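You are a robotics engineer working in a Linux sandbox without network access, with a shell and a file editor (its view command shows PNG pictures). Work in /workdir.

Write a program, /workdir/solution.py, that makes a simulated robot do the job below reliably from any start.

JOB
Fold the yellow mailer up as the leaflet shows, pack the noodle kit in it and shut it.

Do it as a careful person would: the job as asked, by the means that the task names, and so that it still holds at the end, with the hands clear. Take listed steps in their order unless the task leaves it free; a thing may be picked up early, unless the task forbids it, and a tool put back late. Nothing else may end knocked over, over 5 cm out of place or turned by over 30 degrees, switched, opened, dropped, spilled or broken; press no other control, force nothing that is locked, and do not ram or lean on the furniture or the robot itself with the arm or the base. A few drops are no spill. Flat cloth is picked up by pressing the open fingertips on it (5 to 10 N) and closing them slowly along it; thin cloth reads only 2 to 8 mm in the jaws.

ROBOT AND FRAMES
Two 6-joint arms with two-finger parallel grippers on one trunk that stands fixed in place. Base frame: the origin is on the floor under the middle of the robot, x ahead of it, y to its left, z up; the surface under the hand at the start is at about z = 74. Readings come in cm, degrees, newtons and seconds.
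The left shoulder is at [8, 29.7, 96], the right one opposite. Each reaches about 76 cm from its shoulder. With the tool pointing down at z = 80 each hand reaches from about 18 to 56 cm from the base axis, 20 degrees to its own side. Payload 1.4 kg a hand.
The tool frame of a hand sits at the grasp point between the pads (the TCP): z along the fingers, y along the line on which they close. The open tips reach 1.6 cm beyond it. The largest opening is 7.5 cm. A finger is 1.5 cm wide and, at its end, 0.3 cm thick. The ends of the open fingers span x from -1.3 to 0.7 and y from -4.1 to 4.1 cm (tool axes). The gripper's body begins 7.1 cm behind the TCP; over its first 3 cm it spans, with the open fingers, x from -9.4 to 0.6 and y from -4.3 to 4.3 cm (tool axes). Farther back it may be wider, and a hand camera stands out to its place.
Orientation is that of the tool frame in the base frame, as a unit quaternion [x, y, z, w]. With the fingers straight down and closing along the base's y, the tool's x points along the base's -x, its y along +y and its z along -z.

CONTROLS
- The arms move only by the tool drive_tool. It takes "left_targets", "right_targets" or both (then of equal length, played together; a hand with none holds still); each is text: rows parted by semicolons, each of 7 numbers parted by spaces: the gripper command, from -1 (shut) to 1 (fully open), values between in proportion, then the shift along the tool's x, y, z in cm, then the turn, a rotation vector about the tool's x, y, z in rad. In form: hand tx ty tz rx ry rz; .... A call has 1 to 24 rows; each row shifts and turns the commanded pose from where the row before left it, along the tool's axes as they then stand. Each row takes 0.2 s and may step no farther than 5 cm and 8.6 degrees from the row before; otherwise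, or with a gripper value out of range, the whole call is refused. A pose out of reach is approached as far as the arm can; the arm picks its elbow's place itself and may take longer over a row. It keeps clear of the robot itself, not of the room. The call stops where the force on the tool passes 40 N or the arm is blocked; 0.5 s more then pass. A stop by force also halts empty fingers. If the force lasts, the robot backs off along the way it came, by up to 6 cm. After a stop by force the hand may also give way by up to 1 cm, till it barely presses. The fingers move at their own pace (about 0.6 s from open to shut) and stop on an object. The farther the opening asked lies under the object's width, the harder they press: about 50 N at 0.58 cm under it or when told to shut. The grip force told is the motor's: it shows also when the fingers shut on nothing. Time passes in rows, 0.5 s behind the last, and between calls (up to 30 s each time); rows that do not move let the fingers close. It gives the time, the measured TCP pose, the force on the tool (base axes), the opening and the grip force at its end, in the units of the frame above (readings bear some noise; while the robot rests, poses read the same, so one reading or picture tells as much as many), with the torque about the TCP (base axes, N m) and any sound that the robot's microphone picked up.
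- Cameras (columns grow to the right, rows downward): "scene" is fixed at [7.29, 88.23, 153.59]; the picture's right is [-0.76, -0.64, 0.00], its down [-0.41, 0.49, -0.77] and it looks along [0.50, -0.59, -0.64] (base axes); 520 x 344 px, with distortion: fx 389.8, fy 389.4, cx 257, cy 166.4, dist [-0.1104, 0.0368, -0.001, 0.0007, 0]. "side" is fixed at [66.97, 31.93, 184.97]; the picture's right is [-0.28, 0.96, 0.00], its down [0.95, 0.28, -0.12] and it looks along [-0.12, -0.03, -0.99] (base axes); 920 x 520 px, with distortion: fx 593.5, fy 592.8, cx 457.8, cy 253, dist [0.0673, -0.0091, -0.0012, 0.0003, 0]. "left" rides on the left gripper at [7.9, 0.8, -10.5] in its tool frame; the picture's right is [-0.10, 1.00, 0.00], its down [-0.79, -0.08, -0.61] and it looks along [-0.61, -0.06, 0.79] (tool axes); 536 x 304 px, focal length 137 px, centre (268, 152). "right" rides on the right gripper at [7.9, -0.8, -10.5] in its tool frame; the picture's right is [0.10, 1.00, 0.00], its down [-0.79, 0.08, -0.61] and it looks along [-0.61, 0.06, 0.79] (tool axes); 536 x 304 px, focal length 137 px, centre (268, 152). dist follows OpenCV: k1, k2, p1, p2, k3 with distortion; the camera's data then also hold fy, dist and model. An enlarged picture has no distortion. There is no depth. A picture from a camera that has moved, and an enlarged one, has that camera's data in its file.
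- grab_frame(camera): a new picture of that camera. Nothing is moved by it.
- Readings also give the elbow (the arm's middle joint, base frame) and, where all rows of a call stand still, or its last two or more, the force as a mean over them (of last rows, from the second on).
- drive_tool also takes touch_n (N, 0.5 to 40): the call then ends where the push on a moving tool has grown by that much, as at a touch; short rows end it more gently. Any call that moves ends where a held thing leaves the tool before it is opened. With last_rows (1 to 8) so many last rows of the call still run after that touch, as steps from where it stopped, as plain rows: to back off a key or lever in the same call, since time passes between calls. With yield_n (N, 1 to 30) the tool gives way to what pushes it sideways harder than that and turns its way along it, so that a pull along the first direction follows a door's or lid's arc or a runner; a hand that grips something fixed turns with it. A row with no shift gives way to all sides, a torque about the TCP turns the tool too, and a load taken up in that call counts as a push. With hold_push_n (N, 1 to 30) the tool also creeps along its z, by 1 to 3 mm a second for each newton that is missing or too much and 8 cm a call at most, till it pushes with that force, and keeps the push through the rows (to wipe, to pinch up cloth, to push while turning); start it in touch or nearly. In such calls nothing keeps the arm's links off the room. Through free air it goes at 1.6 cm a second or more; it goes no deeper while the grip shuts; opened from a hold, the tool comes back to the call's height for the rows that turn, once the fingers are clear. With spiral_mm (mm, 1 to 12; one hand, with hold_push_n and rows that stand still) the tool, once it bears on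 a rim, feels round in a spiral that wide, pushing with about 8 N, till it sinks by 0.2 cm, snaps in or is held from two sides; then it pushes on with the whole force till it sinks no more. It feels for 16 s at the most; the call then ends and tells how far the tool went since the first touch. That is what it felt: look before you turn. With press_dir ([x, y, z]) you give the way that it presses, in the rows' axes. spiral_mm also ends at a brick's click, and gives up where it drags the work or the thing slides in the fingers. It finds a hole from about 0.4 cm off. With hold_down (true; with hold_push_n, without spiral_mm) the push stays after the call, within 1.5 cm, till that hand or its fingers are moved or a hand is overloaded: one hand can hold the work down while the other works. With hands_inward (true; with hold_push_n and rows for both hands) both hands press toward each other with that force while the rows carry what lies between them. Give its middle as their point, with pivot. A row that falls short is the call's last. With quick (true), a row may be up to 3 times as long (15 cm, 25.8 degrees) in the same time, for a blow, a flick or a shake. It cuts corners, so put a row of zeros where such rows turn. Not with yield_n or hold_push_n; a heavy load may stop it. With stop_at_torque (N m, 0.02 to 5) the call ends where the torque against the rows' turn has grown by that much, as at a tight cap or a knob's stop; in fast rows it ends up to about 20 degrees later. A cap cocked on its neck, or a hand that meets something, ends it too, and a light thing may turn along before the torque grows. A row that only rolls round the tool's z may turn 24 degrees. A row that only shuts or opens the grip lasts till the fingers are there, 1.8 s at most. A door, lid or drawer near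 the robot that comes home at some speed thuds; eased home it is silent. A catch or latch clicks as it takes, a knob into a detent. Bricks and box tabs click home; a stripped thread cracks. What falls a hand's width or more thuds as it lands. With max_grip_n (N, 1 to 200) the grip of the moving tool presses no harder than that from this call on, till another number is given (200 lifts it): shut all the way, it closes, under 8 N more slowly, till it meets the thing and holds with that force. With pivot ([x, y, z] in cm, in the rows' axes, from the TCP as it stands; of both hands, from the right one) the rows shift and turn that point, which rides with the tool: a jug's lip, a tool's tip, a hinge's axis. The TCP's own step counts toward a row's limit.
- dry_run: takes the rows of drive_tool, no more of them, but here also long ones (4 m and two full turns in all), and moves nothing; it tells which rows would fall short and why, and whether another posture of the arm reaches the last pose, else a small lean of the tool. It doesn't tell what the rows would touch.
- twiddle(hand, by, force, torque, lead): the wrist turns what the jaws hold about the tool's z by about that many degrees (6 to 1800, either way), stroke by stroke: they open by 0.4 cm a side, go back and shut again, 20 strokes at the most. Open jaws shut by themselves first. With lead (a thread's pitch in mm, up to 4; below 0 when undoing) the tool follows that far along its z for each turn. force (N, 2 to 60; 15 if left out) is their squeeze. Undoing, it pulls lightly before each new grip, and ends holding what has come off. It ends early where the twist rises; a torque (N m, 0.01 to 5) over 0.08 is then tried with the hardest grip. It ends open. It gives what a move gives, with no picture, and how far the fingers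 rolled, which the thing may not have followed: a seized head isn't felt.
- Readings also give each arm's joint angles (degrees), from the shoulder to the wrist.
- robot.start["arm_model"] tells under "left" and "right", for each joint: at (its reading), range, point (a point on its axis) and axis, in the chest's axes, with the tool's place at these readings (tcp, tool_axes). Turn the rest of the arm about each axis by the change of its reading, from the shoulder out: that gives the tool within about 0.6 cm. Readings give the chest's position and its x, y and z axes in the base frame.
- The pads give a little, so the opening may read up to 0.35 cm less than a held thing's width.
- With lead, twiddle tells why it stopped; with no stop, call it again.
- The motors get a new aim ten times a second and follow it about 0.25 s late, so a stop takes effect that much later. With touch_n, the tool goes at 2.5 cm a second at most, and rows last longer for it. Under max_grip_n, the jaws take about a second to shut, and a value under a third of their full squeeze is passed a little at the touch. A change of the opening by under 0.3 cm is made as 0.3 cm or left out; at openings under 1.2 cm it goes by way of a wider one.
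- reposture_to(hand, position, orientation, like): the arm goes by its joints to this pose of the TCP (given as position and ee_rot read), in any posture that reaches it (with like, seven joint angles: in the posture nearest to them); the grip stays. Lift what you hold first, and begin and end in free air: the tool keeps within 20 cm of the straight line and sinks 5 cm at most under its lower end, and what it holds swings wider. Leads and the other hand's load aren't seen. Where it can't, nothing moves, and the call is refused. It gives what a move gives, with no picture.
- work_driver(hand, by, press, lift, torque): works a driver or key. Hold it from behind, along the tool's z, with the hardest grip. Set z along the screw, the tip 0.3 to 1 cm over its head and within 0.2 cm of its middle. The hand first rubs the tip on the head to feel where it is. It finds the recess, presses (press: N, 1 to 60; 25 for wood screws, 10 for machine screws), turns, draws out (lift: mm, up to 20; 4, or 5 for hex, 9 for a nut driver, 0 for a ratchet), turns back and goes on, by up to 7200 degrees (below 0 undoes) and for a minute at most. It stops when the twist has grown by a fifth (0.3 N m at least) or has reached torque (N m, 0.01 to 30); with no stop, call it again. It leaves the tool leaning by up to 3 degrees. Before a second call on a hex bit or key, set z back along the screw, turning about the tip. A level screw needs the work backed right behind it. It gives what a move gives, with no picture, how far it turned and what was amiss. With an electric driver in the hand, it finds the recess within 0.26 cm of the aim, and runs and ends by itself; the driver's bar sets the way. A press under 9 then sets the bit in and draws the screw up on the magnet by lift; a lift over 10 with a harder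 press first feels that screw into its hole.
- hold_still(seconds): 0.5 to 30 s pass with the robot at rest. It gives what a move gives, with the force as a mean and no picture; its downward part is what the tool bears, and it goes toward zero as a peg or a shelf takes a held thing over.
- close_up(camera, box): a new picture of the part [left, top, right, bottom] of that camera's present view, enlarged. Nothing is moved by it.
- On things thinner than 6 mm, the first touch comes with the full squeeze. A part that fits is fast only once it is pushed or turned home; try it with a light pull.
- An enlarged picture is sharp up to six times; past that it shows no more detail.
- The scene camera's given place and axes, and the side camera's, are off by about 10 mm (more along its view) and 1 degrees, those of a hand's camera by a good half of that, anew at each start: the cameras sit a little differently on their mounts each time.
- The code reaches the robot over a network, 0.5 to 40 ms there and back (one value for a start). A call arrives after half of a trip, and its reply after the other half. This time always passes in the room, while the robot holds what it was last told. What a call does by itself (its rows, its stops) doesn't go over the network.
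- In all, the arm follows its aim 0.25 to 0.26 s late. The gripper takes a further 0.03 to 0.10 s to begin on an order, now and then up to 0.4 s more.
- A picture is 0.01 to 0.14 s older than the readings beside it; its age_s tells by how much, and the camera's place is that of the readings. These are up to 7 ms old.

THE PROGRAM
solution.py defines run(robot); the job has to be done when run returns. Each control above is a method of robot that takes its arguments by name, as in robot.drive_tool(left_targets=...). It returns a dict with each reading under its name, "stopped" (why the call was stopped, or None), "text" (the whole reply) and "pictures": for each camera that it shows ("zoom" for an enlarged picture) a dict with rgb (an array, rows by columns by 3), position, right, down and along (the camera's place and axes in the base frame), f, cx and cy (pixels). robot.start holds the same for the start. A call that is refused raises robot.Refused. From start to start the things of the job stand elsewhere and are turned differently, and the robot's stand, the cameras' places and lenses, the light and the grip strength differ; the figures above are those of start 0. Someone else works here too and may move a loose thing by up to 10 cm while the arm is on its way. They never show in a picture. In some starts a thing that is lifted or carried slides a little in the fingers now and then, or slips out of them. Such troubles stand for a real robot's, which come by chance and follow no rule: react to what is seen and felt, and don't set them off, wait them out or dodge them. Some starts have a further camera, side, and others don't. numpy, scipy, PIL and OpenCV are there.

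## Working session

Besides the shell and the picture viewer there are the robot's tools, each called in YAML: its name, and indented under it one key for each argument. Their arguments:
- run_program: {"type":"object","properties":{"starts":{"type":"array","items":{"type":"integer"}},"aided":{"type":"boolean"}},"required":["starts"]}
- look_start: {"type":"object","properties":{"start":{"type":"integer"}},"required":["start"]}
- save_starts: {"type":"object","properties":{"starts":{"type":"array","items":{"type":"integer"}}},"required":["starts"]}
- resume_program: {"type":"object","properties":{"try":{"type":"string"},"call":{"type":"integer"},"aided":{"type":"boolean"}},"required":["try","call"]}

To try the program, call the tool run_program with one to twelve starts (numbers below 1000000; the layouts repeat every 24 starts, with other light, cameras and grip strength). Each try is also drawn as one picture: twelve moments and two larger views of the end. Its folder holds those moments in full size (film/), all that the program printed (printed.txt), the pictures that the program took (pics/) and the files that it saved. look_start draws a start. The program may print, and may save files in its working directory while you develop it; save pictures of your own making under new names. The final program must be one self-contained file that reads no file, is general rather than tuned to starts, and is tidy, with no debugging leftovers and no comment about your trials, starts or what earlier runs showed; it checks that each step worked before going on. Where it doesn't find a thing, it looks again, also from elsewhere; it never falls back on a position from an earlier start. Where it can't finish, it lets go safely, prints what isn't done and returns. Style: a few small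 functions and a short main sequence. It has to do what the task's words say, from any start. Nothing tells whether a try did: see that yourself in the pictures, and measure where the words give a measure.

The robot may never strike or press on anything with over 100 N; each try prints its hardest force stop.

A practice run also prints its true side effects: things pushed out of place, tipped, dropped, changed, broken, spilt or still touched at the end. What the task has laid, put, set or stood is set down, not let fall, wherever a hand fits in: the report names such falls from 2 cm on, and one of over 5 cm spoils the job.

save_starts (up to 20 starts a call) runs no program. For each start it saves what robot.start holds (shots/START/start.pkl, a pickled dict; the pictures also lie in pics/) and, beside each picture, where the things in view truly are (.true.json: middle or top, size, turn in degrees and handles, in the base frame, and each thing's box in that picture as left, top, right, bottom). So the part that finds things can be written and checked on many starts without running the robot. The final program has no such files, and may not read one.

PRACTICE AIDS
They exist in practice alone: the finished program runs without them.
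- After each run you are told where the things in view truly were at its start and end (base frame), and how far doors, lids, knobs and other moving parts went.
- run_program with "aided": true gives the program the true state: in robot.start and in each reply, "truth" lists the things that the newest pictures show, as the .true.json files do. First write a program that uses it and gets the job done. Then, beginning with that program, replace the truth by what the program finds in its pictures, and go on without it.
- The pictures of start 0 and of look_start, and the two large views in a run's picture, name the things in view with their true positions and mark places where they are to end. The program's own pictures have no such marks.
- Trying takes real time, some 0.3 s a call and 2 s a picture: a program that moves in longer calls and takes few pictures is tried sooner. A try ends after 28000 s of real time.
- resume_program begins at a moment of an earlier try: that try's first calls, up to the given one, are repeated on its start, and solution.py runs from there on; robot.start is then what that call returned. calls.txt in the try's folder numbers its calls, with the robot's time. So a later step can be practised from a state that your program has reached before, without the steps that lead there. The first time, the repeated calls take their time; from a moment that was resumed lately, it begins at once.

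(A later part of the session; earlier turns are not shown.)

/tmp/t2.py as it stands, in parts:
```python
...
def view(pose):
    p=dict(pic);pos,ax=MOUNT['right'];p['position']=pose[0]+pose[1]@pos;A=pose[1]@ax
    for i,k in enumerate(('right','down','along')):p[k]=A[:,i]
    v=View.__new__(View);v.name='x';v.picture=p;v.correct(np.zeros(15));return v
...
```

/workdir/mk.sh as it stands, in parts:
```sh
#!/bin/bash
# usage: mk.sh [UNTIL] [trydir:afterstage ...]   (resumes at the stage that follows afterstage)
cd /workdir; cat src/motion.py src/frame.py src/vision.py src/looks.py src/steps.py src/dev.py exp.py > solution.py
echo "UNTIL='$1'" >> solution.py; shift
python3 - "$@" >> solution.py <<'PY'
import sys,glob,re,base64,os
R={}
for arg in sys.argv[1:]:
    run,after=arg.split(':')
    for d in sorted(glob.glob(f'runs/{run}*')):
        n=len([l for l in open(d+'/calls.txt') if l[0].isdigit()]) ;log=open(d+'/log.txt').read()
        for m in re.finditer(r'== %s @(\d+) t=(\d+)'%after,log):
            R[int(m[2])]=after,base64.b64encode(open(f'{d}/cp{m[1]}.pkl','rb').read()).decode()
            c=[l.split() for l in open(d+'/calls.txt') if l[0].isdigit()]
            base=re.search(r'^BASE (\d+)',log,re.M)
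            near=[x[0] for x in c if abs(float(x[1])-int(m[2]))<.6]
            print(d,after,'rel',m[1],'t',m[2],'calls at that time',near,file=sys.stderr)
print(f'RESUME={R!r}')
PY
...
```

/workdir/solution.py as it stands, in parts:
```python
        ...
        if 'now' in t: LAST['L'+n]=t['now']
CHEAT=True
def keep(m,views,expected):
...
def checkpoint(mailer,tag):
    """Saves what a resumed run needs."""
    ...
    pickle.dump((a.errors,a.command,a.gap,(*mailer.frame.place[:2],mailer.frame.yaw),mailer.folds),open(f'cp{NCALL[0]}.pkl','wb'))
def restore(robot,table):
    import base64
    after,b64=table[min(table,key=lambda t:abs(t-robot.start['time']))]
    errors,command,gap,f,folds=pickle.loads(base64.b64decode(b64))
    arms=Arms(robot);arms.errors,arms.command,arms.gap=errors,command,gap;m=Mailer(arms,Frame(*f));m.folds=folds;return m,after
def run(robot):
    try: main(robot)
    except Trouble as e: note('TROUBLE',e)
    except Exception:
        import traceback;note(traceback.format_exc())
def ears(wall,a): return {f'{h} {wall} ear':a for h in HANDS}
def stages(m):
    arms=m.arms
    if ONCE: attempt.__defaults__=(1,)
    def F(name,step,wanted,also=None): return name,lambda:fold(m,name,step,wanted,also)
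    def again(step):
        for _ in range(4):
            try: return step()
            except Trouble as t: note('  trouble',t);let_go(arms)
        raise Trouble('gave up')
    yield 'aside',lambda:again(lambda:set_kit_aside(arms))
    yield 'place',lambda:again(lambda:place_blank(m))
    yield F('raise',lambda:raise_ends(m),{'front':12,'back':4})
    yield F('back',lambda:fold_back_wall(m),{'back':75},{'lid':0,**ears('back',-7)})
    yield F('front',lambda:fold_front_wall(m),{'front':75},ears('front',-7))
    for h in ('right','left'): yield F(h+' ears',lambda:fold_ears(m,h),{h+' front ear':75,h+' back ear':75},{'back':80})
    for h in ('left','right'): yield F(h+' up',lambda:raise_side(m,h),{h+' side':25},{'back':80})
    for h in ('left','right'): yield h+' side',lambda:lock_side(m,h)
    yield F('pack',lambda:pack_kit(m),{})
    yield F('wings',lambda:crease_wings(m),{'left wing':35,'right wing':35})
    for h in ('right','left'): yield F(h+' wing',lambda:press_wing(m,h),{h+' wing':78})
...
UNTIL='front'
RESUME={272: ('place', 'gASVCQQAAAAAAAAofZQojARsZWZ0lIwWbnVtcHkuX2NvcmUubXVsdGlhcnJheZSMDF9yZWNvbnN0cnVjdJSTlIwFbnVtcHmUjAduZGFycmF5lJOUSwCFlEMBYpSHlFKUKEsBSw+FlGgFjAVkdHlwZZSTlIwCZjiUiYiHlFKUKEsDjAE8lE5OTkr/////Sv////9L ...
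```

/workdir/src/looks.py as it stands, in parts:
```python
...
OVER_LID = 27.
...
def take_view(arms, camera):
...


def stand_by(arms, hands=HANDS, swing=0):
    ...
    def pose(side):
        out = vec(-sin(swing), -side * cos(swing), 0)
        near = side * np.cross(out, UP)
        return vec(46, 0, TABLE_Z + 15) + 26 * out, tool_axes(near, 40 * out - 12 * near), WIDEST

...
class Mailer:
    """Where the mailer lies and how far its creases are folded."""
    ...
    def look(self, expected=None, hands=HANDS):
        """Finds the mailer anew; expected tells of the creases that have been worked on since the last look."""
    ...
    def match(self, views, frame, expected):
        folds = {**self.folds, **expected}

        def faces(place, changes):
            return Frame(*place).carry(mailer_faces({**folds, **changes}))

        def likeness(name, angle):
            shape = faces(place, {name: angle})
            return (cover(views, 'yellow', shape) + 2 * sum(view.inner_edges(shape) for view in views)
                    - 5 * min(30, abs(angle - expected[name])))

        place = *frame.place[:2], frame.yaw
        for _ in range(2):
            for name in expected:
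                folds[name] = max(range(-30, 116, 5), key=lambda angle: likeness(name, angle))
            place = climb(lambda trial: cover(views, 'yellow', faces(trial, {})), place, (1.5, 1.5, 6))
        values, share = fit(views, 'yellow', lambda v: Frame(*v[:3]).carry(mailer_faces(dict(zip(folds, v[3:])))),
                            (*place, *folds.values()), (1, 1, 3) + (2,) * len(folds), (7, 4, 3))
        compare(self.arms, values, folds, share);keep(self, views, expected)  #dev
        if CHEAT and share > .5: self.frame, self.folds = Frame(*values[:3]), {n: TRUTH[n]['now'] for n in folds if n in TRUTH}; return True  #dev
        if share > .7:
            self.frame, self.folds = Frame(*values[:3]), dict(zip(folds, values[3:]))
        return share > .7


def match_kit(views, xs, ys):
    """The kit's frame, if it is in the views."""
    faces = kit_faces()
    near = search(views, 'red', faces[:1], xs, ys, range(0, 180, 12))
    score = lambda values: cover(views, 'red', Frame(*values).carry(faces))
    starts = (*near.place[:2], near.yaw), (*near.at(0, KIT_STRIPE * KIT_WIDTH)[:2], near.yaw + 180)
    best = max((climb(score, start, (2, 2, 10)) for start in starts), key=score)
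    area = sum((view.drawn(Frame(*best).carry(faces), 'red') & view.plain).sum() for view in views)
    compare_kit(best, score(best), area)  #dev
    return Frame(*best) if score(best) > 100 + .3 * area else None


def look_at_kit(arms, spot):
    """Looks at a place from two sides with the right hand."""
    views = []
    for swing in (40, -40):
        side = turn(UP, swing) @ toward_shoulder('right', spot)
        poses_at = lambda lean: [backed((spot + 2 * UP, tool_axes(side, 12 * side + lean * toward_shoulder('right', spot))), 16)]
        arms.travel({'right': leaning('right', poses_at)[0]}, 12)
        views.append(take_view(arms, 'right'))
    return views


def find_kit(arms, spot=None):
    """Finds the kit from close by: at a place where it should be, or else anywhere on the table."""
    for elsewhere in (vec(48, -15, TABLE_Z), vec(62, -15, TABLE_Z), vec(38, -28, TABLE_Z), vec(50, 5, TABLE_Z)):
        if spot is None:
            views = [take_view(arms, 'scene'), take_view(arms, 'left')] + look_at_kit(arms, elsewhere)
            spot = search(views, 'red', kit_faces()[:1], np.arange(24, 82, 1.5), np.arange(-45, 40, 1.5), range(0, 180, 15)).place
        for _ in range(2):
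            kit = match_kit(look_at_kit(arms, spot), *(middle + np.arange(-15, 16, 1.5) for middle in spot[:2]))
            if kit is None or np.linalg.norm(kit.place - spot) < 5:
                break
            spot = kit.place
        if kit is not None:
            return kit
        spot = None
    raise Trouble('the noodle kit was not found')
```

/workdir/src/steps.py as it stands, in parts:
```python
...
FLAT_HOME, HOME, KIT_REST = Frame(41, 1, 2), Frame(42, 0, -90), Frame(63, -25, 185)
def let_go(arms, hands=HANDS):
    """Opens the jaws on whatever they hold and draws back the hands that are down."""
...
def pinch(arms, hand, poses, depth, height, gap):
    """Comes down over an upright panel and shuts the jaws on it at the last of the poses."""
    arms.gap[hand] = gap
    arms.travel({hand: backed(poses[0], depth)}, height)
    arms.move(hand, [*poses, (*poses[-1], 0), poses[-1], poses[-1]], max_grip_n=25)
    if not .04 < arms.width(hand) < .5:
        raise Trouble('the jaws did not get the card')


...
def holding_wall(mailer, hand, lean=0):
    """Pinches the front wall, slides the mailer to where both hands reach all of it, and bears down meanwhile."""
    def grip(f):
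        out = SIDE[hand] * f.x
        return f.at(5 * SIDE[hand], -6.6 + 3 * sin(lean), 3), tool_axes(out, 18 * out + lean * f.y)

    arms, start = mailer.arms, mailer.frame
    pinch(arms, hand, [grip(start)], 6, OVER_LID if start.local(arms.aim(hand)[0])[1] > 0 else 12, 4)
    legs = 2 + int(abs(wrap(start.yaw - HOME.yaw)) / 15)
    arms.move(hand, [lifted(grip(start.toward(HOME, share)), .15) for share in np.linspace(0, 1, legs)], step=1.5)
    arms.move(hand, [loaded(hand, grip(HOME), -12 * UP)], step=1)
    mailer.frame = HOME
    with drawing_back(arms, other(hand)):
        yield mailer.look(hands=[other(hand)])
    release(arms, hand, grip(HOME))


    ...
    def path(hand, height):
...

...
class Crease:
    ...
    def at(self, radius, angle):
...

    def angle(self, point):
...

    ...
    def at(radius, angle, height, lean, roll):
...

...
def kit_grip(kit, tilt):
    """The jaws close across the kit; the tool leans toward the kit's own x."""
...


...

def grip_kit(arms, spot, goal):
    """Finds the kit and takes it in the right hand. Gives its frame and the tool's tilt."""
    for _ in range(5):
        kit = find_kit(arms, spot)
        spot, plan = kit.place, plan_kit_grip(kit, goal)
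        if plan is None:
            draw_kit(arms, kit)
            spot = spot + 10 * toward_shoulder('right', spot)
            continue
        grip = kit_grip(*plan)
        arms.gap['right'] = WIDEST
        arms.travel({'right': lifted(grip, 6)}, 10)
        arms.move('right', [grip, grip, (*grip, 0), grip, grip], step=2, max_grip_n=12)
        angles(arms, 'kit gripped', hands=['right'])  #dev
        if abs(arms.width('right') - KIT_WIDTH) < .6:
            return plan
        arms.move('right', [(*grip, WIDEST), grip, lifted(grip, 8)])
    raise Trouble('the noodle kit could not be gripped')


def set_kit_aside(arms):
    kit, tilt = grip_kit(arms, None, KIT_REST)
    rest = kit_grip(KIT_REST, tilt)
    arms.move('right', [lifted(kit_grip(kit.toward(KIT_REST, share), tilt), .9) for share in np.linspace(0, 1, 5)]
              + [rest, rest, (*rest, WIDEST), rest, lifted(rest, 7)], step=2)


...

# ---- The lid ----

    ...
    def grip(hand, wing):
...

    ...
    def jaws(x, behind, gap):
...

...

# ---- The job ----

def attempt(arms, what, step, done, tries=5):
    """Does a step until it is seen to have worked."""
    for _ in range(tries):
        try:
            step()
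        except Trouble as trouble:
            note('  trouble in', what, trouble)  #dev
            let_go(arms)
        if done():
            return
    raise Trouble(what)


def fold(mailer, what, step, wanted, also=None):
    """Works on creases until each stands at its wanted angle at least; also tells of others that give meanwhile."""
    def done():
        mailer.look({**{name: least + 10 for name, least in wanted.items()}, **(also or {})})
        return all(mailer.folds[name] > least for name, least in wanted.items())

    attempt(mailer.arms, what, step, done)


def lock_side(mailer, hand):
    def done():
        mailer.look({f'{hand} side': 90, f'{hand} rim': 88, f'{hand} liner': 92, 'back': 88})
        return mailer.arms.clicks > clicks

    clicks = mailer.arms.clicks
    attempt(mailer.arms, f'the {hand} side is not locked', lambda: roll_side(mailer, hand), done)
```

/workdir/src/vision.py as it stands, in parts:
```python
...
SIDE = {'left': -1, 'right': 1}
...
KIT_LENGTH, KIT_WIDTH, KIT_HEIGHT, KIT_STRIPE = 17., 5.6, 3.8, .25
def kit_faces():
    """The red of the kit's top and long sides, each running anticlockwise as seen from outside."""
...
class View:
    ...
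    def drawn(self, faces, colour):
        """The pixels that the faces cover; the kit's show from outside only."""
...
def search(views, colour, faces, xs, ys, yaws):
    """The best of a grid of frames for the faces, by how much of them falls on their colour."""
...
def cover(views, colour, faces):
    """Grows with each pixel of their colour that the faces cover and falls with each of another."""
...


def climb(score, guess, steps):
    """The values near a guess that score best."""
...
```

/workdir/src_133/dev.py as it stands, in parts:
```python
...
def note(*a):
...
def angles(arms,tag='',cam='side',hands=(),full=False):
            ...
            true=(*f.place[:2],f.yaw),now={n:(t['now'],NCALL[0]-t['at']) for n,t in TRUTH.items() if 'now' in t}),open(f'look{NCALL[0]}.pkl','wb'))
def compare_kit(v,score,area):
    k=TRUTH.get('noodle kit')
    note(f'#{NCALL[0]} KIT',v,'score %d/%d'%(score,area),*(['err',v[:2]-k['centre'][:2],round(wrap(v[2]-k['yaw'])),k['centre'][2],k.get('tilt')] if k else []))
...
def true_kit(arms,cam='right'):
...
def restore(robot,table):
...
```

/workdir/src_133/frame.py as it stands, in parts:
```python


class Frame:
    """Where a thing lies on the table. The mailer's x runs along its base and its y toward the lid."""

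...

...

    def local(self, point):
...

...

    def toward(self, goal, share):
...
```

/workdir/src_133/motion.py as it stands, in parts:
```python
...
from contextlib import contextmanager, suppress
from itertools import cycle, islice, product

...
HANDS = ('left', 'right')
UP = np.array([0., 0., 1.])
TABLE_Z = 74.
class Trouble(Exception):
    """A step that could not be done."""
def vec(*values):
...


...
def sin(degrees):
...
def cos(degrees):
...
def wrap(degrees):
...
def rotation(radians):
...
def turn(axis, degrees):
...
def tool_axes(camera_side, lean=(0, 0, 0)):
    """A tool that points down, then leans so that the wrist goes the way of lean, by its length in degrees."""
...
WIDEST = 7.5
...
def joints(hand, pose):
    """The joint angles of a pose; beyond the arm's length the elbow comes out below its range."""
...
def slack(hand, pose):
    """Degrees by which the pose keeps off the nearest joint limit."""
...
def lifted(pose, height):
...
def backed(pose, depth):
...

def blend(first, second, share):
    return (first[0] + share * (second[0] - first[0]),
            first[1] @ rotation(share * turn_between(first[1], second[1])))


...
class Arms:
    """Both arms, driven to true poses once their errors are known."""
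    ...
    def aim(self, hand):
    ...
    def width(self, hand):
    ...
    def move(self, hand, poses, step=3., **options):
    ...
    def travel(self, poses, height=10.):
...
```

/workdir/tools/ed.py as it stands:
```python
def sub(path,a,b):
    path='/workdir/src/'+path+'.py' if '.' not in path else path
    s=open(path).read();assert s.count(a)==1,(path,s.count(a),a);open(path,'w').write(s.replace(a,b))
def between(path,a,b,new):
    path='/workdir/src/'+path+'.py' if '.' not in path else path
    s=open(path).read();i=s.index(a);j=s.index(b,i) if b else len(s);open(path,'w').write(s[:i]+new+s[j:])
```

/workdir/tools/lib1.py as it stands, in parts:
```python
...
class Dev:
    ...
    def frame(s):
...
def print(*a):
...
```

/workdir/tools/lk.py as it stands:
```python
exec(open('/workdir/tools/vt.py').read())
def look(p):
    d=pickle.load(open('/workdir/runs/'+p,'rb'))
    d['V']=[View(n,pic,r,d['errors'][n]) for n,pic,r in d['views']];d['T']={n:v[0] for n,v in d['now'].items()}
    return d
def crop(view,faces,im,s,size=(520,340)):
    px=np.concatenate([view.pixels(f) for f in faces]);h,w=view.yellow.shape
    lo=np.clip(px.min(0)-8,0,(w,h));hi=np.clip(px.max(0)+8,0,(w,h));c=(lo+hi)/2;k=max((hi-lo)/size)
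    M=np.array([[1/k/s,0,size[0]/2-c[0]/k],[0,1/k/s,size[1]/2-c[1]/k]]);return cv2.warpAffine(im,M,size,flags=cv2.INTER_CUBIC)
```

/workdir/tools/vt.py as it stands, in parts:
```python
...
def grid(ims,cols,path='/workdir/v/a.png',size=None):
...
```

```bash
cd /workdir && python3 - <<'E'
import sys;sys.path.insert(0,'tools')
from ed import *
sub('looks','''        near = side * np.cross(out, UP)
        return vec(46, 0, TABLE_Z + 15) + 26 * out, tool_axes(near, 40 * out - 12 * near), WIDEST''','''        return vec(42, 0, TABLE_Z + 20) + 24 * out, tool_axes(out, 38 * out), WIDEST''')
E
python3 - <<'E'
exec(open('/workdir/tools/vt.py').read())
for swing in (0,15,30):
  for hand in HANDS:
    side=SIDE[hand];out = vec(-sin(swing), -side * cos(swing), 0)
    p=vec(42, 0, TABLE_Z + 20) + 24 * out, tool_axes(out, 38 * out)
    print(swing,hand,slack(hand,p),slack(hand,lifted(p,7)),np.degrees(joints(hand,p)).round(),p[0]+p[1]@(7.9,0,-12.1))
E
cp exp.py exp_keep.py
cat >> exp.py <<'E'
def main(robot):
    m,after=restore(robot,RESUME)
    if after=='right up': m.look({'left front ear':85,'left back ear':85,'right front ear':85,'right back ear':85,'left side':30,'front':85})
    else: m.look({'front':85,'back':85})
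E
./mk.sh shut '119_start3:right up' '133_start1:front'; cp exp_keep.py exp.py
```

```text
0 left 14.723648866633212 -1.5680893184812095 [ 3. 20. 89. 73. 38. 94.] [42.   37.67 98.67]
0 right 14.723648866633212 -1.5680893184812095 [ -3.  20.  89.  73. -38. -94.] [ 42.   -37.67  98.67]
15 left 31.36117146136299 15.402263830205495 [  1.  -1. 114.  57.  37.  73.] [32.25 36.39 98.67]
15 right 31.36117146136299 15.402263830205495 [ -1.  -1. 114.  57. -37. -73.] [ 32.25 -36.39  98.67]
30 left 42.959538695656015 27.277390782882204 [ -7. -22. 132.  45.  29.  46.] [23.16 32.63 98.67]
30 right 42.959538695656015 27.277390782882204 [  7. -22. 132.  45. -29. -46.] [ 23.16 -32.63  98.67]runs/119_start3 right up rel 494 t 906 calls at that time ['491', '492', '493', '494']
runs/133_start1 front rel 100 t 407 calls at that time ['205', '206', '207', '208']
```

resume_program:
  try: "119_start3"
  call: 494
  aided: true

```text
start 3: the program ran to its end; ended at 912 s after 4 calls; force stops 0; side effects: none; picture: runs/134_start3/film.png
truly, at the start (base frame, cm): yellow mailer middle [38.8, 31.9, 74.1], turned -113.0 degrees; noodle kit middle [38.3, 3.0, 75.9], turned -150.0 degrees; yellow mailer inside top [39.2, 31.8, 74.2], turned -113.0 degrees; yellow mailer front wall middle [29.9, 35.6, 74.1], turned to 0.0 degrees (shut 90.0, open 0.0); yellow mailer right front ear middle [24.8, 23.3, 74.1], turned to -0.0 degrees (shut 90.0, open 0.0); yellow mailer right outer wall middle [33.5, 19.3, 74.1], turned to 0.0 degrees (shut 90.0, open 0.0); yellow mailer right wall top middle [32.2, 16.2, 74.1], turned to 0.0 degrees (shut 90.0, open 0.0); yellow mailer left front ear middle [35.1, 47.9, 74.1], turned to -0.0 degrees (shut 90.0, open 0.0);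 yellow mailer right inner wall middle [30.9, 13.2, 74.1], turned to 0.0 degrees (shut 90.0, open 0.0); yellow mailer back wall middle [47.7, 28.2, 74.1], turned to -0.0 degrees (shut 90.0, open 0.0); yellow mailer left outer wall middle [44.1, 44.5, 74.1], turned to 0.0 degrees (shut 90.0, open 0.0); yellow mailer right back ear middle [42.4, 15.9, 74.1], turned to 0.0 degrees (shut 90.0, open 0.0); yellow mailer left wall top middle [45.4, 47.6, 74.1], turned to 0.0 degrees (shut 90.0, open 0.0); yellow mailer left back ear middle [52.7, 40.5, 74.1], turned to 0.0 degrees (shut 90.0, open 0.0); yellow mailer left inner wall middle [46.6, 50.6, 74.1], turned to 0.0 degrees (shut 90.0, open 0.0); yellow mailer lid middle [56.6, 24.5, 74.1], turned to 0.0 degrees (shut 90.0, open 0.0)
truly, at the end (base frame, cm): yellow mailer middle [41.5, 0.2, 74.1], turned -89.0 degrees; noodle kit middle [62.7, -24.4, 75.9], turned -176.0 degrees; yellow mailer inside top [41.9, 0.2, 74.2], turned -89.0 degrees; yellow mailer left inner wall middle [41.2, 18.9, 79.4], turned to 0.6 degrees (shut 90.0, open 0.0); yellow mailer left lid wing middle [50.3, 12.4, 86.8], turned to 0.2 degrees (shut 90.0, open 0.0); yellow mailer right inner wall middle [41.8, -18.3, 79.7], turned to 0.8 degrees (shut 90.0, open 0.0); yellow mailer right lid wing middle [50.7, -11.8, 86.8], turned to 0.3 degrees (shut 90.0, open 0.0); yellow mailer left wall top middle [41.2, 16.2, 77.6], turned to 0.7 degrees (shut 90.0, open 0.0); yellow mailer right wall top middle [41.8, -15.7, 77.8], turned to 0.9 degrees (shut 90.0, open 0.0); yellow mailer left outer wall middle [41.3, 13.4, 75.8], turned to 32.8 degrees (shut 90.0, open 0.0); yellow mailer left back ear middle [45.6, 10.6, 77.6], turned to 89.6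 degrees (shut 90.0, open 0.0); yellow mailer left front ear middle [37.4, 10.5, 77.3], turned to 89.2 degrees (shut 90.0, open 0.0); yellow mailer right outer wall middle [41.7, -13.0, 75.9], turned to 34.6 degrees (shut 90.0, open 0.0); yellow mailer right front ear middle [37.8, -10.3, 77.3], turned to 89.3 degrees (shut 90.0, open 0.0); yellow mailer right back ear middle [45.9, -10.0, 77.6], turned to 91.6 degrees (shut 90.0, open 0.0); yellow mailer tuck flap middle [51.0, 0.3, 95.7], turned to 23.6 degrees (shut 90.0, open 0.0)
truly, parts that move: yellow mailer front wall turns from 90 (shut) to 0 (open) degrees: 0 at the start, 0 to 0 on the way, 0 at the end; yellow mailer right front ear turns from 90 (shut) to 0 (open) degrees: -0 at the start, -0 to 89.3 on the way, 89.3 at the end; yellow mailer right outer wall turns from 90 (shut) to 0 (open) degrees: 0 at the start, 0 to 34.6 on the way, 34.6 at the end; yellow mailer right wall top turns from 90 (shut) to 0 (open) degrees: 0 at the start, 0 to 0.9 on the way, 0.9 at the end; yellow mailer left front ear turns from 90 (shut) to 0 (open) degrees: -0 at the start, -0 to 89.2 on the way, 89.2 at the end; yellow mailer right inner wall turns from 90 (shut) to 0 (open) degrees: 0 at the start, 0 to 0.8 on the way, 0.8 at the end; yellow mailer back wall turns from 90 (shut) to 0 (open) degrees: -0 at the start, -0 to -0 on the way, -0 at the end; yellow mailer left outer wall turns from 90 (shut) to 0 (open) degrees: 0 at the start, 0 to 32.8 on the way, 32.8 at the end
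```

resume_program:
  try: "133_start1"
  call: 208
  aided: true

```text
start 1: the program ran to its end; ended at 413 s after 4 calls; force stops 0; side effects: none; picture: runs/135_start1/film.png
truly, at the start (base frame, cm): yellow mailer middle [51.2, 14.7, 74.1], turned 30.0 degrees; noodle kit middle [54.0, -11.8, 75.9], turned -44.0 degrees; yellow mailer inside top [51.0, 15.1, 74.2], turned 30.0 degrees; yellow mailer left lid wing middle [31.0, 25.6, 74.1], turned to 0.0 degrees (shut 90.0, open 0.0); yellow mailer left back ear middle [35.0, 16.4, 74.1], turned to 0.0 degrees (shut 90.0, open 0.0); yellow mailer lid middle [41.6, 31.4, 74.1], turned to 0.0 degrees (shut 90.0, open 0.0); yellow mailer back wall middle [46.4, 23.1, 74.1], turned to -0.0 degrees (shut 90.0, open 0.0); yellow mailer tuck flap middle [37.0, 39.5, 74.1], turned to 0.0 degrees (shut 90.0, open 0.0); yellow mailer left outer wall middle [39.4, 7.9, 74.1], turned to -0.0 degrees (shut 90.0, open 0.0); yellow mailer left wall top middle [36.5, 6.2, 74.1], turned to 0.0 degrees (shut 90.0, open 0.0); yellow mailer left inner wall middle [33.7, 4.6, 74.1], turned to -0.0 degrees (shut 90.0, open 0.0); yellow mailer right lid wing middle [52.0, 37.7, 74.1], turned to 0.0 degrees (shut 90.0, open 0.0); yellow mailer right back ear middle [58.0, 29.7, 74.1], turned to 0.0 degrees (shut 90.0, open 0.0); yellow mailer left front ear middle [44.5, -0.2, 74.1], turned to -0.0 degrees (shut 90.0, open 0.0); yellow mailer front wall middle [56.1, 6.4, 74.1], turned to 0.0 degrees (shut 90.0, open 0.0); yellow mailer right outer wall middle [63.1, 21.6, 74.1], turned to 0.0 degrees (shut 90.0, open 0.0)
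truly, at the end (base frame, cm): yellow mailer middle [41.8, 2.3, 74.1], turned 10.0 degrees; noodle kit middle [63.4, -23.6, 75.9], turned 1.0 degrees; yellow mailer inside top [41.8, 2.7, 74.2], turned 10.0 degrees; yellow mailer tuck flap middle [40.5, 10.4, 96.0], turned to 0.7 degrees (shut 90.0, open 0.0); yellow mailer lid middle [40.6, 9.7, 86.8], turned to 0.0 degrees (shut 90.0, open 0.0); yellow mailer right lid wing middle [52.5, 11.7, 87.0], turned to 0.2 degrees (shut 90.0, open 0.0); yellow mailer left lid wing middle [28.6, 7.7, 87.0], turned to 0.1 degrees (shut 90.0, open 0.0); yellow mailer back wall middle [40.7, 9.0, 77.2], turned to 85.7 degrees (shut 90.0, open 0.0); yellow mailer right back ear middle [53.7, 11.7, 77.0], turned to -10.8 degrees (shut 90.0, open 0.0); yellow mailer front wall middle [43.0, -4.7, 77.1], turned to 81.0 degrees (shut 90.0, open 0.0); yellow mailer left front ear middle [29.9, -6.9, 77.0], turned to 0.1 degrees (shut 90.0, open 0.0); yellow mailer left back ear middle [27.6, 7.3, 77.0], turned to -10.8 degrees (shut 90.0, open 0.0); yellow mailer right outer wall middle [55.4, 4.5, 74.1], turned to 0.0 degrees (shut 90.0, open 0.0); yellow mailer right front ear middle [56.1, -2.5, 77.0], turned to 0.0 degrees (shut 90.0, open 0.0); yellow mailer right wall top middle [58.6, 5.1, 74.1], turned to -0.0 degrees (shut 90.0, open 0.0); yellow mailer right inner wall middle [61.9, 5.6, 74.1], turned to -0.0 degrees (shut 90.0, open 0.0)
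truly, parts that move: yellow mailer left lid wing turns from 90 (shut) to 0 (open) degrees: 0 at the start, 0 to 0.1 on the way, 0.1 at the end; yellow mailer left back ear turns from 90 (shut) to 0 (open) degrees: 0 at the start, -24.1 to 0.1 on the way, -10.8 at the end; yellow mailer lid turns from 90 (shut) to 0 (open) degrees: 0 at the start, -2.4 to 10.4 on the way, 0 at the end; yellow mailer back wall turns from 90 (shut) to 0 (open) degrees: -0 at the start, -0 to 147.9 on the way, 85.7 at the end; yellow mailer tuck flap turns from 90 (shut) to 0 (open) degrees: 0 at the start, 0 to 2 on the way, 0.7 at the end; yellow mailer left outer wall turns from 90 (shut) to 0 (open) degrees: -0 at the start, -0.8 to -0 on the way, -0.8 at the end; yellow mailer left wall top turns from 90 (shut) to 0 (open) degrees: 0 at the start, 0 to 0 on the way, -0 at the end; yellow mailer left inner wall turns from 90 (shut) to 0 (open) degrees: -0 at the start, -0 to -0 on the way, -0 at the end
```

```bash
cd /workdir && cat runs/13[45]*/log.txt; python3 - <<'E'
exec(open('/workdir/tools/lk.py').read())
ims=[]
for p in ['134_start3/look4.pkl','135_start1/look4.pkl']:
    d=look(p)
    for v in d['V']: ims.append(v.picture['rgb'])
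grid(ims,3,size=(536,304))
E
```

```text
#4 LOOK 0.89 (41.4 0.2 -89) err(-0.1 0.0 -0.2) LBea=85/90 LFea=75/89 Lsi=32/33 RBea=90/92 RFea=95/89 Rsi=35/35 tu=24/24
#4 LOOK 1.02 (41.8 2.2 9) err(-0.0 -0.1 -0.7) ba=84/86 fr=80/81 LBea=-12/-11 RBea=-12/-11
```

View /workdir/v/a.png

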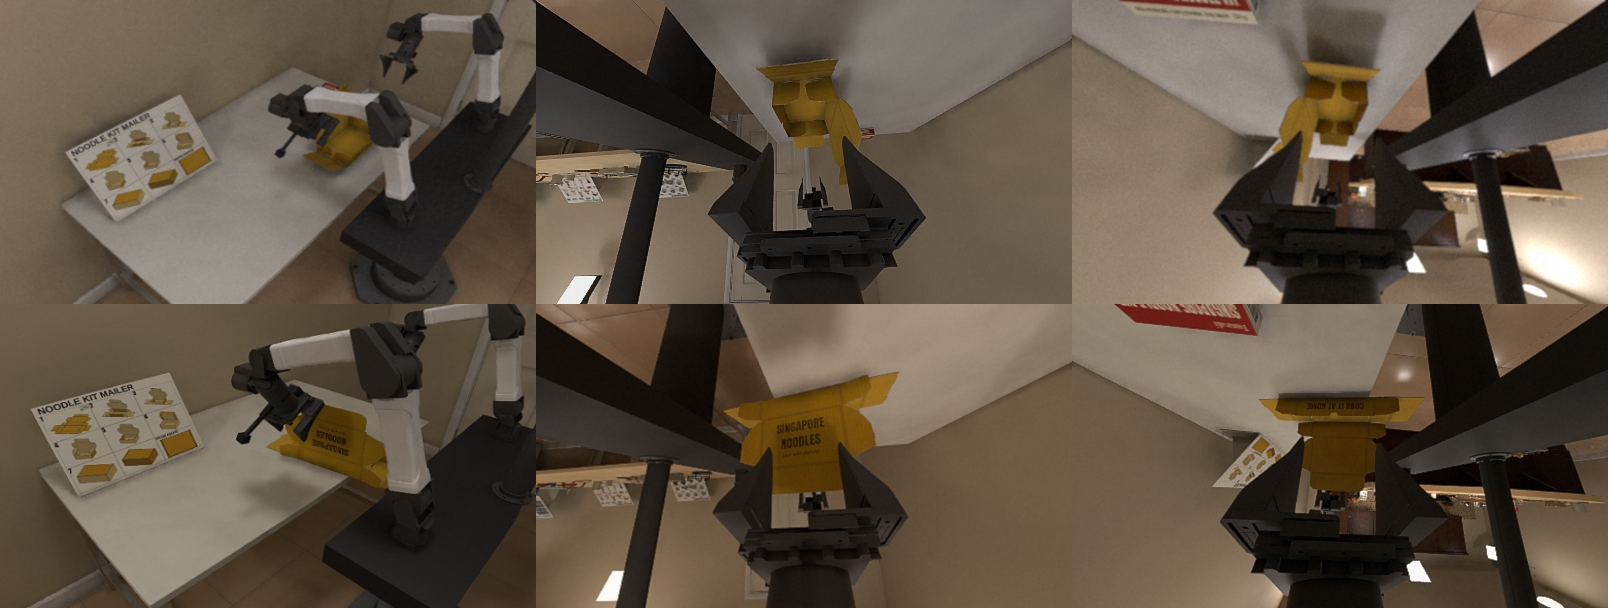

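```bash
cd /workdir && python3 - <<'E'
import sys;sys.path.insert(0,'tools')
from ed import *
sub('looks','''        return vec(42, 0, TABLE_Z + 20) + 24 * out, tool_axes(out, 38 * out), WIDEST''','''        return vec(45, 0, TABLE_Z + 19) + 23 * out, tool_axes(turn(UP, -20 * side) @ out, 40 * out), WIDEST''')
E
python3 - <<'E'
exec(open('/workdir/tools/vt.py').read())
for swing in (0,15,30):
  for hand in HANDS:
    side=SIDE[hand];out = vec(-sin(swing), -side * cos(swing), 0)
    p=vec(45, 0, TABLE_Z + 19) + 23 * out, tool_axes(turn(UP, -20 * side) @ out, 40 * out)
    print(swing,hand,slack(hand,p),slack(hand,lifted(p,8)),np.degrees(joints(hand,p)).round(),p[0]+p[1]@(7.9,0,-12.1))
E
grep -h -A3 "kit over" runs/12[5-9]*/log.txt | cut -c1-200; ls runs/125_start5/pics | head -40
```

```text
0 left 13.56062093088971 -6.1433848428204225 [ 2. 31. 76. 74. 40. 73.] [42.3  36.46 97.5 ]
0 right 13.56062093088971 -6.1433848428204225 [ -2.  31.  76.  74. -40. -73.] [ 42.3  -36.46  97.5 ]
15 left 34.634677224278484 16.504829321706964 [  2.   9. 106.  53.  39.  53.] [32.95 34.52 97.5 ]
15 right 34.634677224278484 16.504829321706964 [ -2.   9. 106.  53. -39. -53.] [ 32.95 -34.52  97.5 ]
30 left 47.12745663037778 31.398906048977278 [ -4. -11. 128.  38.  32.  28.] [24.43 30.23 97.5 ]
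30 right 47.12745663037778 31.398906048977278 [  4. -11. 128.  38. -32. -28.] [ 24.43 -30.23  97.5 ]
#10 kit over: fr=89  | r(0.4 -0.8 2.4) lag(-0.4 0.1 0.4) F(-0 -1 -1) w5.59
kit [41.2, -0.6, 76.7] -90.00 8 seen local [ 0.62 -0.99  0.  ] 1.00
#13 kit in: M(41.8 0.4 -93 0) tu=18  | r(0.5 -0.2 12.0) lag(-0.2 -0.1 0.6) F(0 -0 -1) w7.50
kit [41.3, -0.2, 76.1] -92.00 0 seen local [ 0.63 -0.47  0.  ] 1.00
--
#71 kit over:  | r(0.1 -1.2 2.9) lag(-0.3 0.4 -0.1) F(-0 -0 -2) w5.58
kit [40.7, -0.8, 77.3] -89.00 8 seen local [ 0.6 -1.3  0. ] 1.00
#74 kit in: M(41.4 0.0 -92 0) fr=87  | r(0.2 -0.3 12.3) lag(-0.2 0.1 0.3) F(-0 -0 -1) w7.48
kit [40.8, -0.6, 76.1] -91.00 0 seen local [ 0.62 -0.58  0.  ] 1.00
561_right.json
561_right.png
563_right.json
563_right.png
565_right.json
565_right.png
568_side.json
568_side.png
571_side.json
571_side.png
572_right.json
572_right.png
574_side.json
574_side.png
575_right.json
575_right.png
578_scene.json
578_scene.png
579_left.json
579_left.png
580_right.json
580_right.png
583_side.json
583_side.png
586_side.json
586_side.png
589_scene.json
589_scene.png
590_left.json
590_left.png
591_right.json
591_right.png
597_scene.json
597_scene.png
598_right.json
598_right.png
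602_right.json
602_right.png
607_scene.json
607_scene.png
```

```bash
cd /workdir && python3 tools/mont.py v/a.png 2 1.3 runs/125_start5/pics/{563,565,572,575}_right.png
```

```text
(no output)
```

View /workdir/v/a.png

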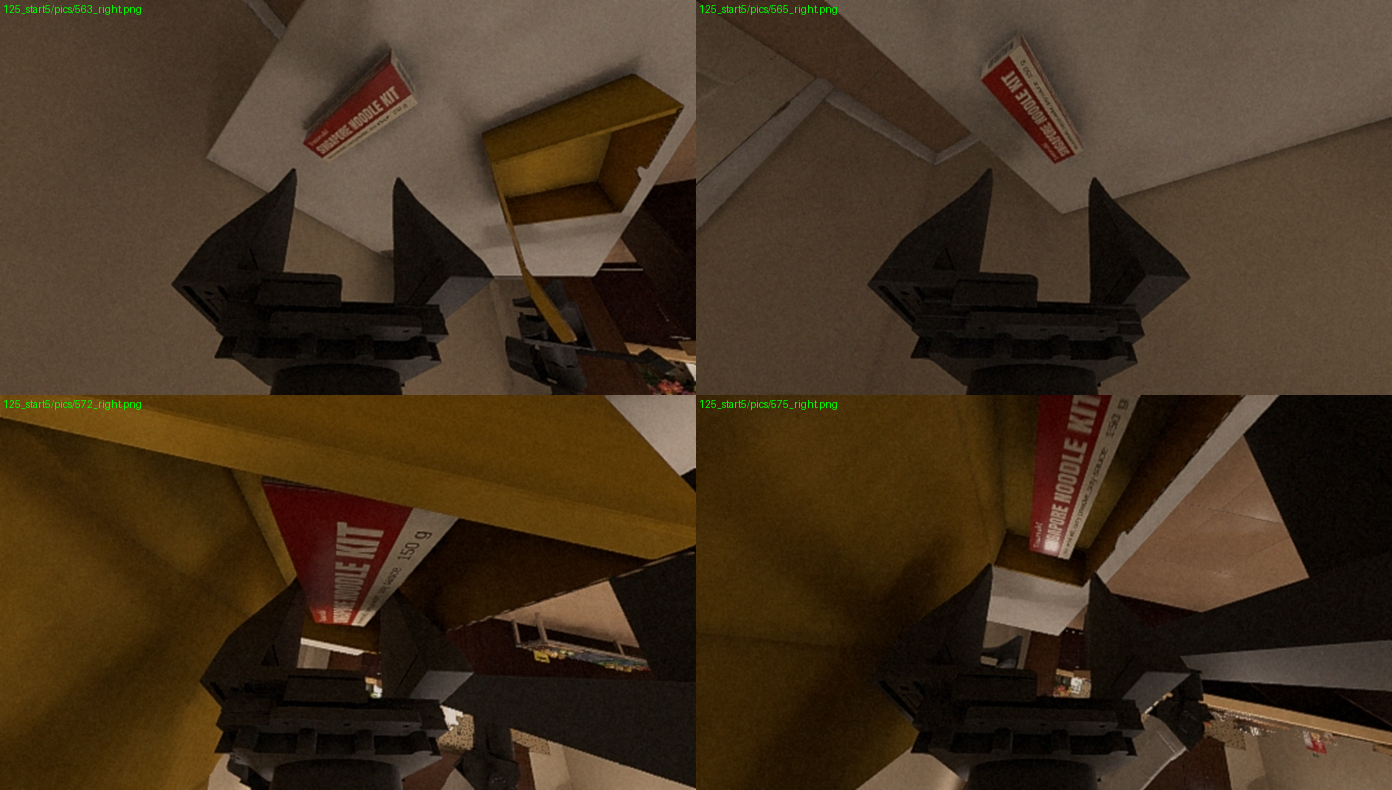

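```bash
cd /workdir && python3 - <<'E'
import sys;sys.path.insert(0,'tools')
from ed import *
sub('motion','''def blend(first, second, share):''','''def relative(pose, base):
    return (pose[0] - base[0]) @ base[1], base[1].T @ pose[1]


def combined(base, pose):
    return base[0] + base[1] @ pose[0], base[1] @ pose[1]


def blend(first, second, share):''')
between('looks','def match_kit(','def look_at_kit','''def match_kit(views, guess, steps):
    """The kit's pose, if the views show it near a guess. It is shifted, pitched and turned by about the given steps."""
    def pose(values):
        return combined(guess, (values[:3], rotation(np.radians((0, *values[3:])))))

    def faces(values, half):
        place, axes = combined(pose(values), (np.zeros(3), turn(UP, half)))
        return [face @ axes.T + place for face in kit_faces()]

    fits = [(climb(lambda values: cover(views, 'red', faces(values, half)), np.zeros(5), steps), half) for half in (0, 180)]
    best = max(fits, key=lambda found: cover(views, 'red', faces(*found)))
    area = sum((view.drawn(faces(*best), 'red') & view.plain).sum() for view in views)
    compare_kit(pose(best[0]), best[0], cover(views, 'red', faces(*best)), area)  #dev
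    return pose(best[0]) if cover(views, 'red', faces(*best)) > 100 + .3 * area else None


''')
between('looks','def find_kit(',None,'''def find_kit(arms, spot=None):
    """Finds the kit from close by: at a place where it should be, or else anywhere on the table."""
    for elsewhere in (vec(48, -15, TABLE_Z), vec(62, -15, TABLE_Z), vec(38, -28, TABLE_Z), vec(50, 5, TABLE_Z)):
        if spot is None:
            views = [take_view(arms, 'scene'), take_view(arms, 'left')] + look_at_kit(arms, elsewhere)
            spot = search(views, 'red', kit_faces()[:1], np.arange(24, 82, 1.5), np.arange(-45, 40, 1.5), range(0, 180, 15)).place
        for _ in range(2):
            views = look_at_kit(arms, spot)
            near = search(views, 'red', kit_faces()[:1], *(middle + np.arange(-15, 16, 1.5) for middle in spot[:2]), range(0, 180, 12))
            kit = match_kit(views, (near.at(0, KIT_STRIPE * KIT_WIDTH / 2), near.axes), (2, 2, 0, 0, 10))
            if kit is None or np.linalg.norm(kit[0] - spot) < 5:
                break
            spot = kit[0]
        if kit is not None:
            return Frame(*kit[0][:2], np.degrees(np.arctan2(kit[1][1, 0], kit[1][0, 0])))
        spot = None
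    raise Trouble('the noodle kit was not found')
''')
between('dev','def compare_kit','_move=','''def compare_kit(pose,v,score,area):
    k=TRUTH.get('noodle kit');c=pose[0]+1.9*pose[1][:,2];yaw=np.degrees(np.arctan2(pose[1][1,0],pose[1][0,0]))
    note(f'#{NCALL[0]} KIT',c.round(1),round(yaw),'fit',v.round(1),'score %d/%d'%(score,area),*(['err',(c-k['centre']).round(1),round(wrap(2*(yaw-k['yaw']))/2),'tilt',k.get('tilt')] if k else []))
''')
sub('steps','''        if abs(arms.width('right') - KIT_WIDTH) < .6:
            return plan''','''        if holds_kit(arms):
            return plan''')
sub('steps','''def grip_kit(arms, spot, goal):''','''def holds_kit(arms):
    return KIT_HEIGHT - .5 < arms.width('right') < KIT_WIDTH + .6


def grip_kit(arms, spot, goal):''')
between('steps','def set_kit_aside','# ---- The lid','''def carry_kit(arms, kit, tilt, goal, height):
    arms.move('right', [lifted(kit_grip(kit.toward(goal, share), tilt), height) for share in np.linspace(0, 1, 5)], step=2)
    if not holds_kit(arms):
        raise Trouble('the noodle kit slipped out')


def set_kit_aside(arms):
    """Clears the table for the blank. The kit is carried just above the table."""
    kit, tilt = grip_kit(arms, None, KIT_REST)
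    carry_kit(arms, kit, tilt, KIT_REST, .9)
    rest = kit_grip(KIT_REST, tilt)
    arms.move('right', [rest, rest, (*rest, WIDEST), rest, lifted(rest, 7)], step=2)


def seen_hold(arms, hold):
    """The tool's pose in the frame of the held kit, which may have slid in the jaws."""
    guess = combined(arms.pose('right'), relative((np.zeros(3), np.eye(3)), hold))
    kit = match_kit([take_view(arms, 'right')], guess, (1, 0, 1, 8, 0))
    if kit is None or not holds_kit(arms):
        raise Trouble('the noodle kit slipped out')
    return relative(arms.pose('right'), kit)


def pack_kit(mailer):
    def in_tray(f, height):
        return combined((f.at(0, -.5, height), turn(f.x, 8) @ f.axes), hold)

    arms, f = mailer.arms, mailer.frame
    beside = Frame(*f.at(23, -1)[:2], f.yaw)
    kit, tilt = grip_kit(arms, KIT_REST.place, beside)
    carry_kit(arms, kit, tilt, beside, .9 if np.linalg.norm(kit.place - f.place) > 20 else 8)
    f = mailer.look(hands=['left'])
    arms.move('right', [lifted(kit_grip(beside, tilt), 8)], step=2)
    hold = seen_hold(arms, relative(kit_grip(kit, tilt), (kit.place, kit.axes)))
    arms.move('right', [in_tray(f, 8.3)], step=2)
    hold = seen_hold(arms, hold)
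    arms.move('right', [in_tray(f, 8.3), in_tray(f, 1.5)], step=2)
    angles(arms, 'kit over', hands=['right']);true_kit(arms)  #dev
    arms.move('right', [in_tray(f, .3), (*in_tray(f, .4), WIDEST), in_tray(f, .4), in_tray(f, 11)], step=1.5)
    angles(arms, 'kit in', hands=['right']);true_kit(arms)  #dev


def kit_is_packed(mailer):
    arms, f = mailer.arms, mailer.look()
    arms.travel({'right': (f.at(0, -1.5, 13), tool_axes(f.x, 4 * f.x - 10 * f.y))}, 13)
    kit = match_kit([take_view(arms, 'right')], (f.at(0, -.5), f.axes), (1, 1.5, 1, 8, 6))
    return kit is not None and (np.abs(f.local(kit[0])) < (2.5, 4.5, 1.6)).all()


''')
sub('steps','''    arms.gap[hand] = gap
    arms.travel({hand: backed(poses[0], depth)}, height)
    arms.move(hand, [*poses, (*poses[-1], 0), poses[-1], poses[-1]], max_grip_n=25)''','''    arms.gap[hand] = gap
    arms.travel({hand: backed(poses[0], depth)}, height)
    arms.move(hand, [*poses, (*poses[-1], 0), poses[-1], poses[-1]], max_grip_n=25)''')
sub('steps','''    pinch(arms, hand, [grip(start)], 6, OVER_LID if start.local(arms.aim(hand)[0])[1] > 0 else 12, 4)''',
'''    entry = grip(start)[0] - .6 * start.y, grip(start)[1]
    pinch(arms, hand, [entry, grip(start)], 6, OVER_LID if start.local(arms.aim(hand)[0])[1] > 0 else 12, 4.6)''')
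E
grep -n "def stand_by" -A12 src/looks.py
```

```text
23:def stand_by(arms, hands=HANDS, swing=0):
24-    """Takes hands aside, to where their cameras look in on the work."""
25-    def pose(side):
26-        out = vec(-sin(swing), -side * cos(swing), 0)
27-        return vec(45, 0, TABLE_Z + 19) + 23 * out, tool_axes(turn(UP, -20 * side) @ out, 40 * out), WIDEST
28-
29-    poses = {hand: pose(SIDE[hand]) for hand in hands if np.linalg.norm(arms.aim(hand)[0] - pose(SIDE[hand])[0]) > .5}
30-    if poses:
31-        arms.travel(poses, OVER_LID)
32-
33-
34-def survey_poses(hand, target, count=12):
35-    """Poses from which a hand's camera sees a place, as unlike in their joints as can be."""
```

```bash
cd /workdir && python3 - <<'E'
import sys;sys.path.insert(0,'tools')
from ed import *
sub('steps',"tool_axes(f.x, 4 * f.x - 10 * f.y))}, 13)","tool_axes(f.x, 4 * f.x - 10 * f.y))}, OVER_LID)")
between('steps','# ---- The job ----',None,'''# ---- The job ----

def attempt(arms, what, step, done=lambda: True, tries=5):
    """Does a step until it is seen to have worked."""
    for _ in range(tries):
        try:
            step()
        except Trouble as trouble:
            note('  trouble in', what, trouble)  #dev
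            let_go(arms)
        if done():
            return
    raise Trouble(what)


def fold(mailer, step, wanted, others=()):
    """Works on creases until each stands at its wanted angle at least. Others give meanwhile and come to about their angle."""
    def done():
        mailer.look({**{name: least + 12 for name, least in wanted.items()}, **dict(others)})
        return all(mailer.folds[name] > least for name, least in wanted.items())

    attempt(mailer.arms, 'not folded: ' + ', '.join(wanted), step, done)


def lock_side(mailer, hand):
    def done():
        mailer.look({f'{hand} side': 90, f'{hand} rim': 88, f'{hand} liner': 92, 'back': 88})
        return mailer.arms.clicks > clicks

    clicks = mailer.arms.clicks
    attempt(mailer.arms, f'the {hand} side is not locked', partial(roll_side, mailer, hand), done)


def fold_tray(mailer):
    fold(mailer, partial(raise_ends, mailer), {'back': 4, 'front': 12})
    fold(mailer, partial(fold_back_wall, mailer), {'back': 72}, {'lid': 0, 'left back ear': -10, 'right back ear': -10})
    fold(mailer, partial(fold_front_wall, mailer), {'front': 68})
    for hand in HANDS[::-1]:
        fold(mailer, partial(fold_ears, mailer, hand), {f'{hand} front ear': 72, f'{hand} back ear': 72}, {'back': 80})
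    for hand in HANDS:
        fold(mailer, partial(raise_side, mailer, hand), {f'{hand} side': 22}, {'back': 80})
    for hand in HANDS:
        lock_side(mailer, hand)


def fold_lid(mailer):
    fold(mailer, partial(crease_wings, mailer), {'left wing': 38, 'right wing': 38})
    for hand in HANDS[::-1]:
        fold(mailer, partial(press_wing, mailer, hand), {f'{hand} wing': 77})
    fold(mailer, partial(crease_tuck, mailer), {'tuck': 45})
    fold(mailer, partial(shut_lid, mailer), {'lid': 80, 'tuck': 78})


def run(robot):
    arms = Arms(robot)
    try:
        mailer = Mailer(arms, calibrate(arms))
        mailer = resumed(mailer)  #dev
        attempt(arms, 'the noodle kit is in the way', partial(set_kit_aside, arms), partial(kit_is_aside, arms))
        fold_tray(mailer)
        attempt(arms, 'the noodle kit is not packed', partial(pack_kit, mailer), partial(kit_is_packed, mailer))
        fold_lid(mailer)
        print('The noodle kit is packed and the mailer is shut.')
    except Trouble as trouble:
        note('TROUBLE', trouble)  #dev
        let_go(arms)
        print(f'The job is not finished; {trouble}.')
''')
sub('steps','def attempt(arms, what, step, done=lambda: True, tries=5):','def attempt(arms, what, step, done, tries=5):')
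sub('steps','def seen_hold(','''def kit_is_aside(arms):
    return np.linalg.norm(find_kit(arms, KIT_REST.place).place - KIT_REST.place) < 5


def seen_hold(''')
sub('motion','from itertools','from functools import partial\nfrom itertools')
between('dev','def restore(',None,'''def restore(robot,table):
    import base64
    after,b64=table[min(table,key=lambda t:abs(t-robot.start['time']))]
    errors,command,gap,f,folds=pickle.loads(base64.b64decode(b64))
    arms=Arms(robot);arms.errors,arms.command,arms.gap=errors,command,gap;m=Mailer(arms,Frame(*f));m.folds=folds;return m,after
TAGS=['calibrated','aside','raise','back','front','right ears','left ears','left up','right up','left side','right side','pack','wings','right wing','left wing','tuck','shut']
ST={'i':0,'from':0,'depth':0};_attempt,_calibrate,_run=attempt,calibrate,run
class Enough(Exception): pass
def calibrate(arms):
    if not RESUME: return _calibrate(arms)
    m,after=restore(arms.robot,RESUME);arms.errors,arms.command,arms.gap=m.arms.errors,m.arms.command,m.arms.gap
    ST['folds']=m.folds;ST['from']=TAGS.index({'place':'aside'}.get(after,after));return m.frame
def resumed(m):
    m.folds=ST.get('folds',{});ST['m']=m
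    if not RESUME: checkpoint(m,'calibrated')
    if 'experiment' in globals(): experiment(m);raise Enough
    return m
def attempt(arms,what,step,done,tries=5):
    if ST['depth']: return _attempt(arms,what,step,done,tries)
    ST['i']+=1
    if ST['i']<=ST['from']: return
    ST['depth']=1;_attempt(arms,what,step,done,TRIES or tries);ST['depth']=0
    checkpoint(ST['m'],TAGS[ST['i']])
    if TAGS[ST['i']]==UNTIL: raise Enough
def run(robot):
    try: _run(robot)
    except Enough: pass
    except Exception:
        import traceback;note(traceback.format_exc())
''')
sub('dev','CHEAT=True','CHEAT=False')
sub('looks',"        if CHEAT and share > .5: self.frame, self.folds = Frame(*values[:3]), {n: TRUTH[n]['now'] for n in folds if n in TRUTH}; return True  #dev\n","")
E
echo "TRIES=3" > exp.py
cat > final.sh <<'E'
#!/bin/bash
cd /workdir; cat src/motion.py src/frame.py src/vision.py src/looks.py src/steps.py | grep -v '#dev' > solution.py; python3 -m py_compile solution.py; wc -l solution.py
E
chmod +x final.sh; ./mk.sh none
```

```text
(no output)
```

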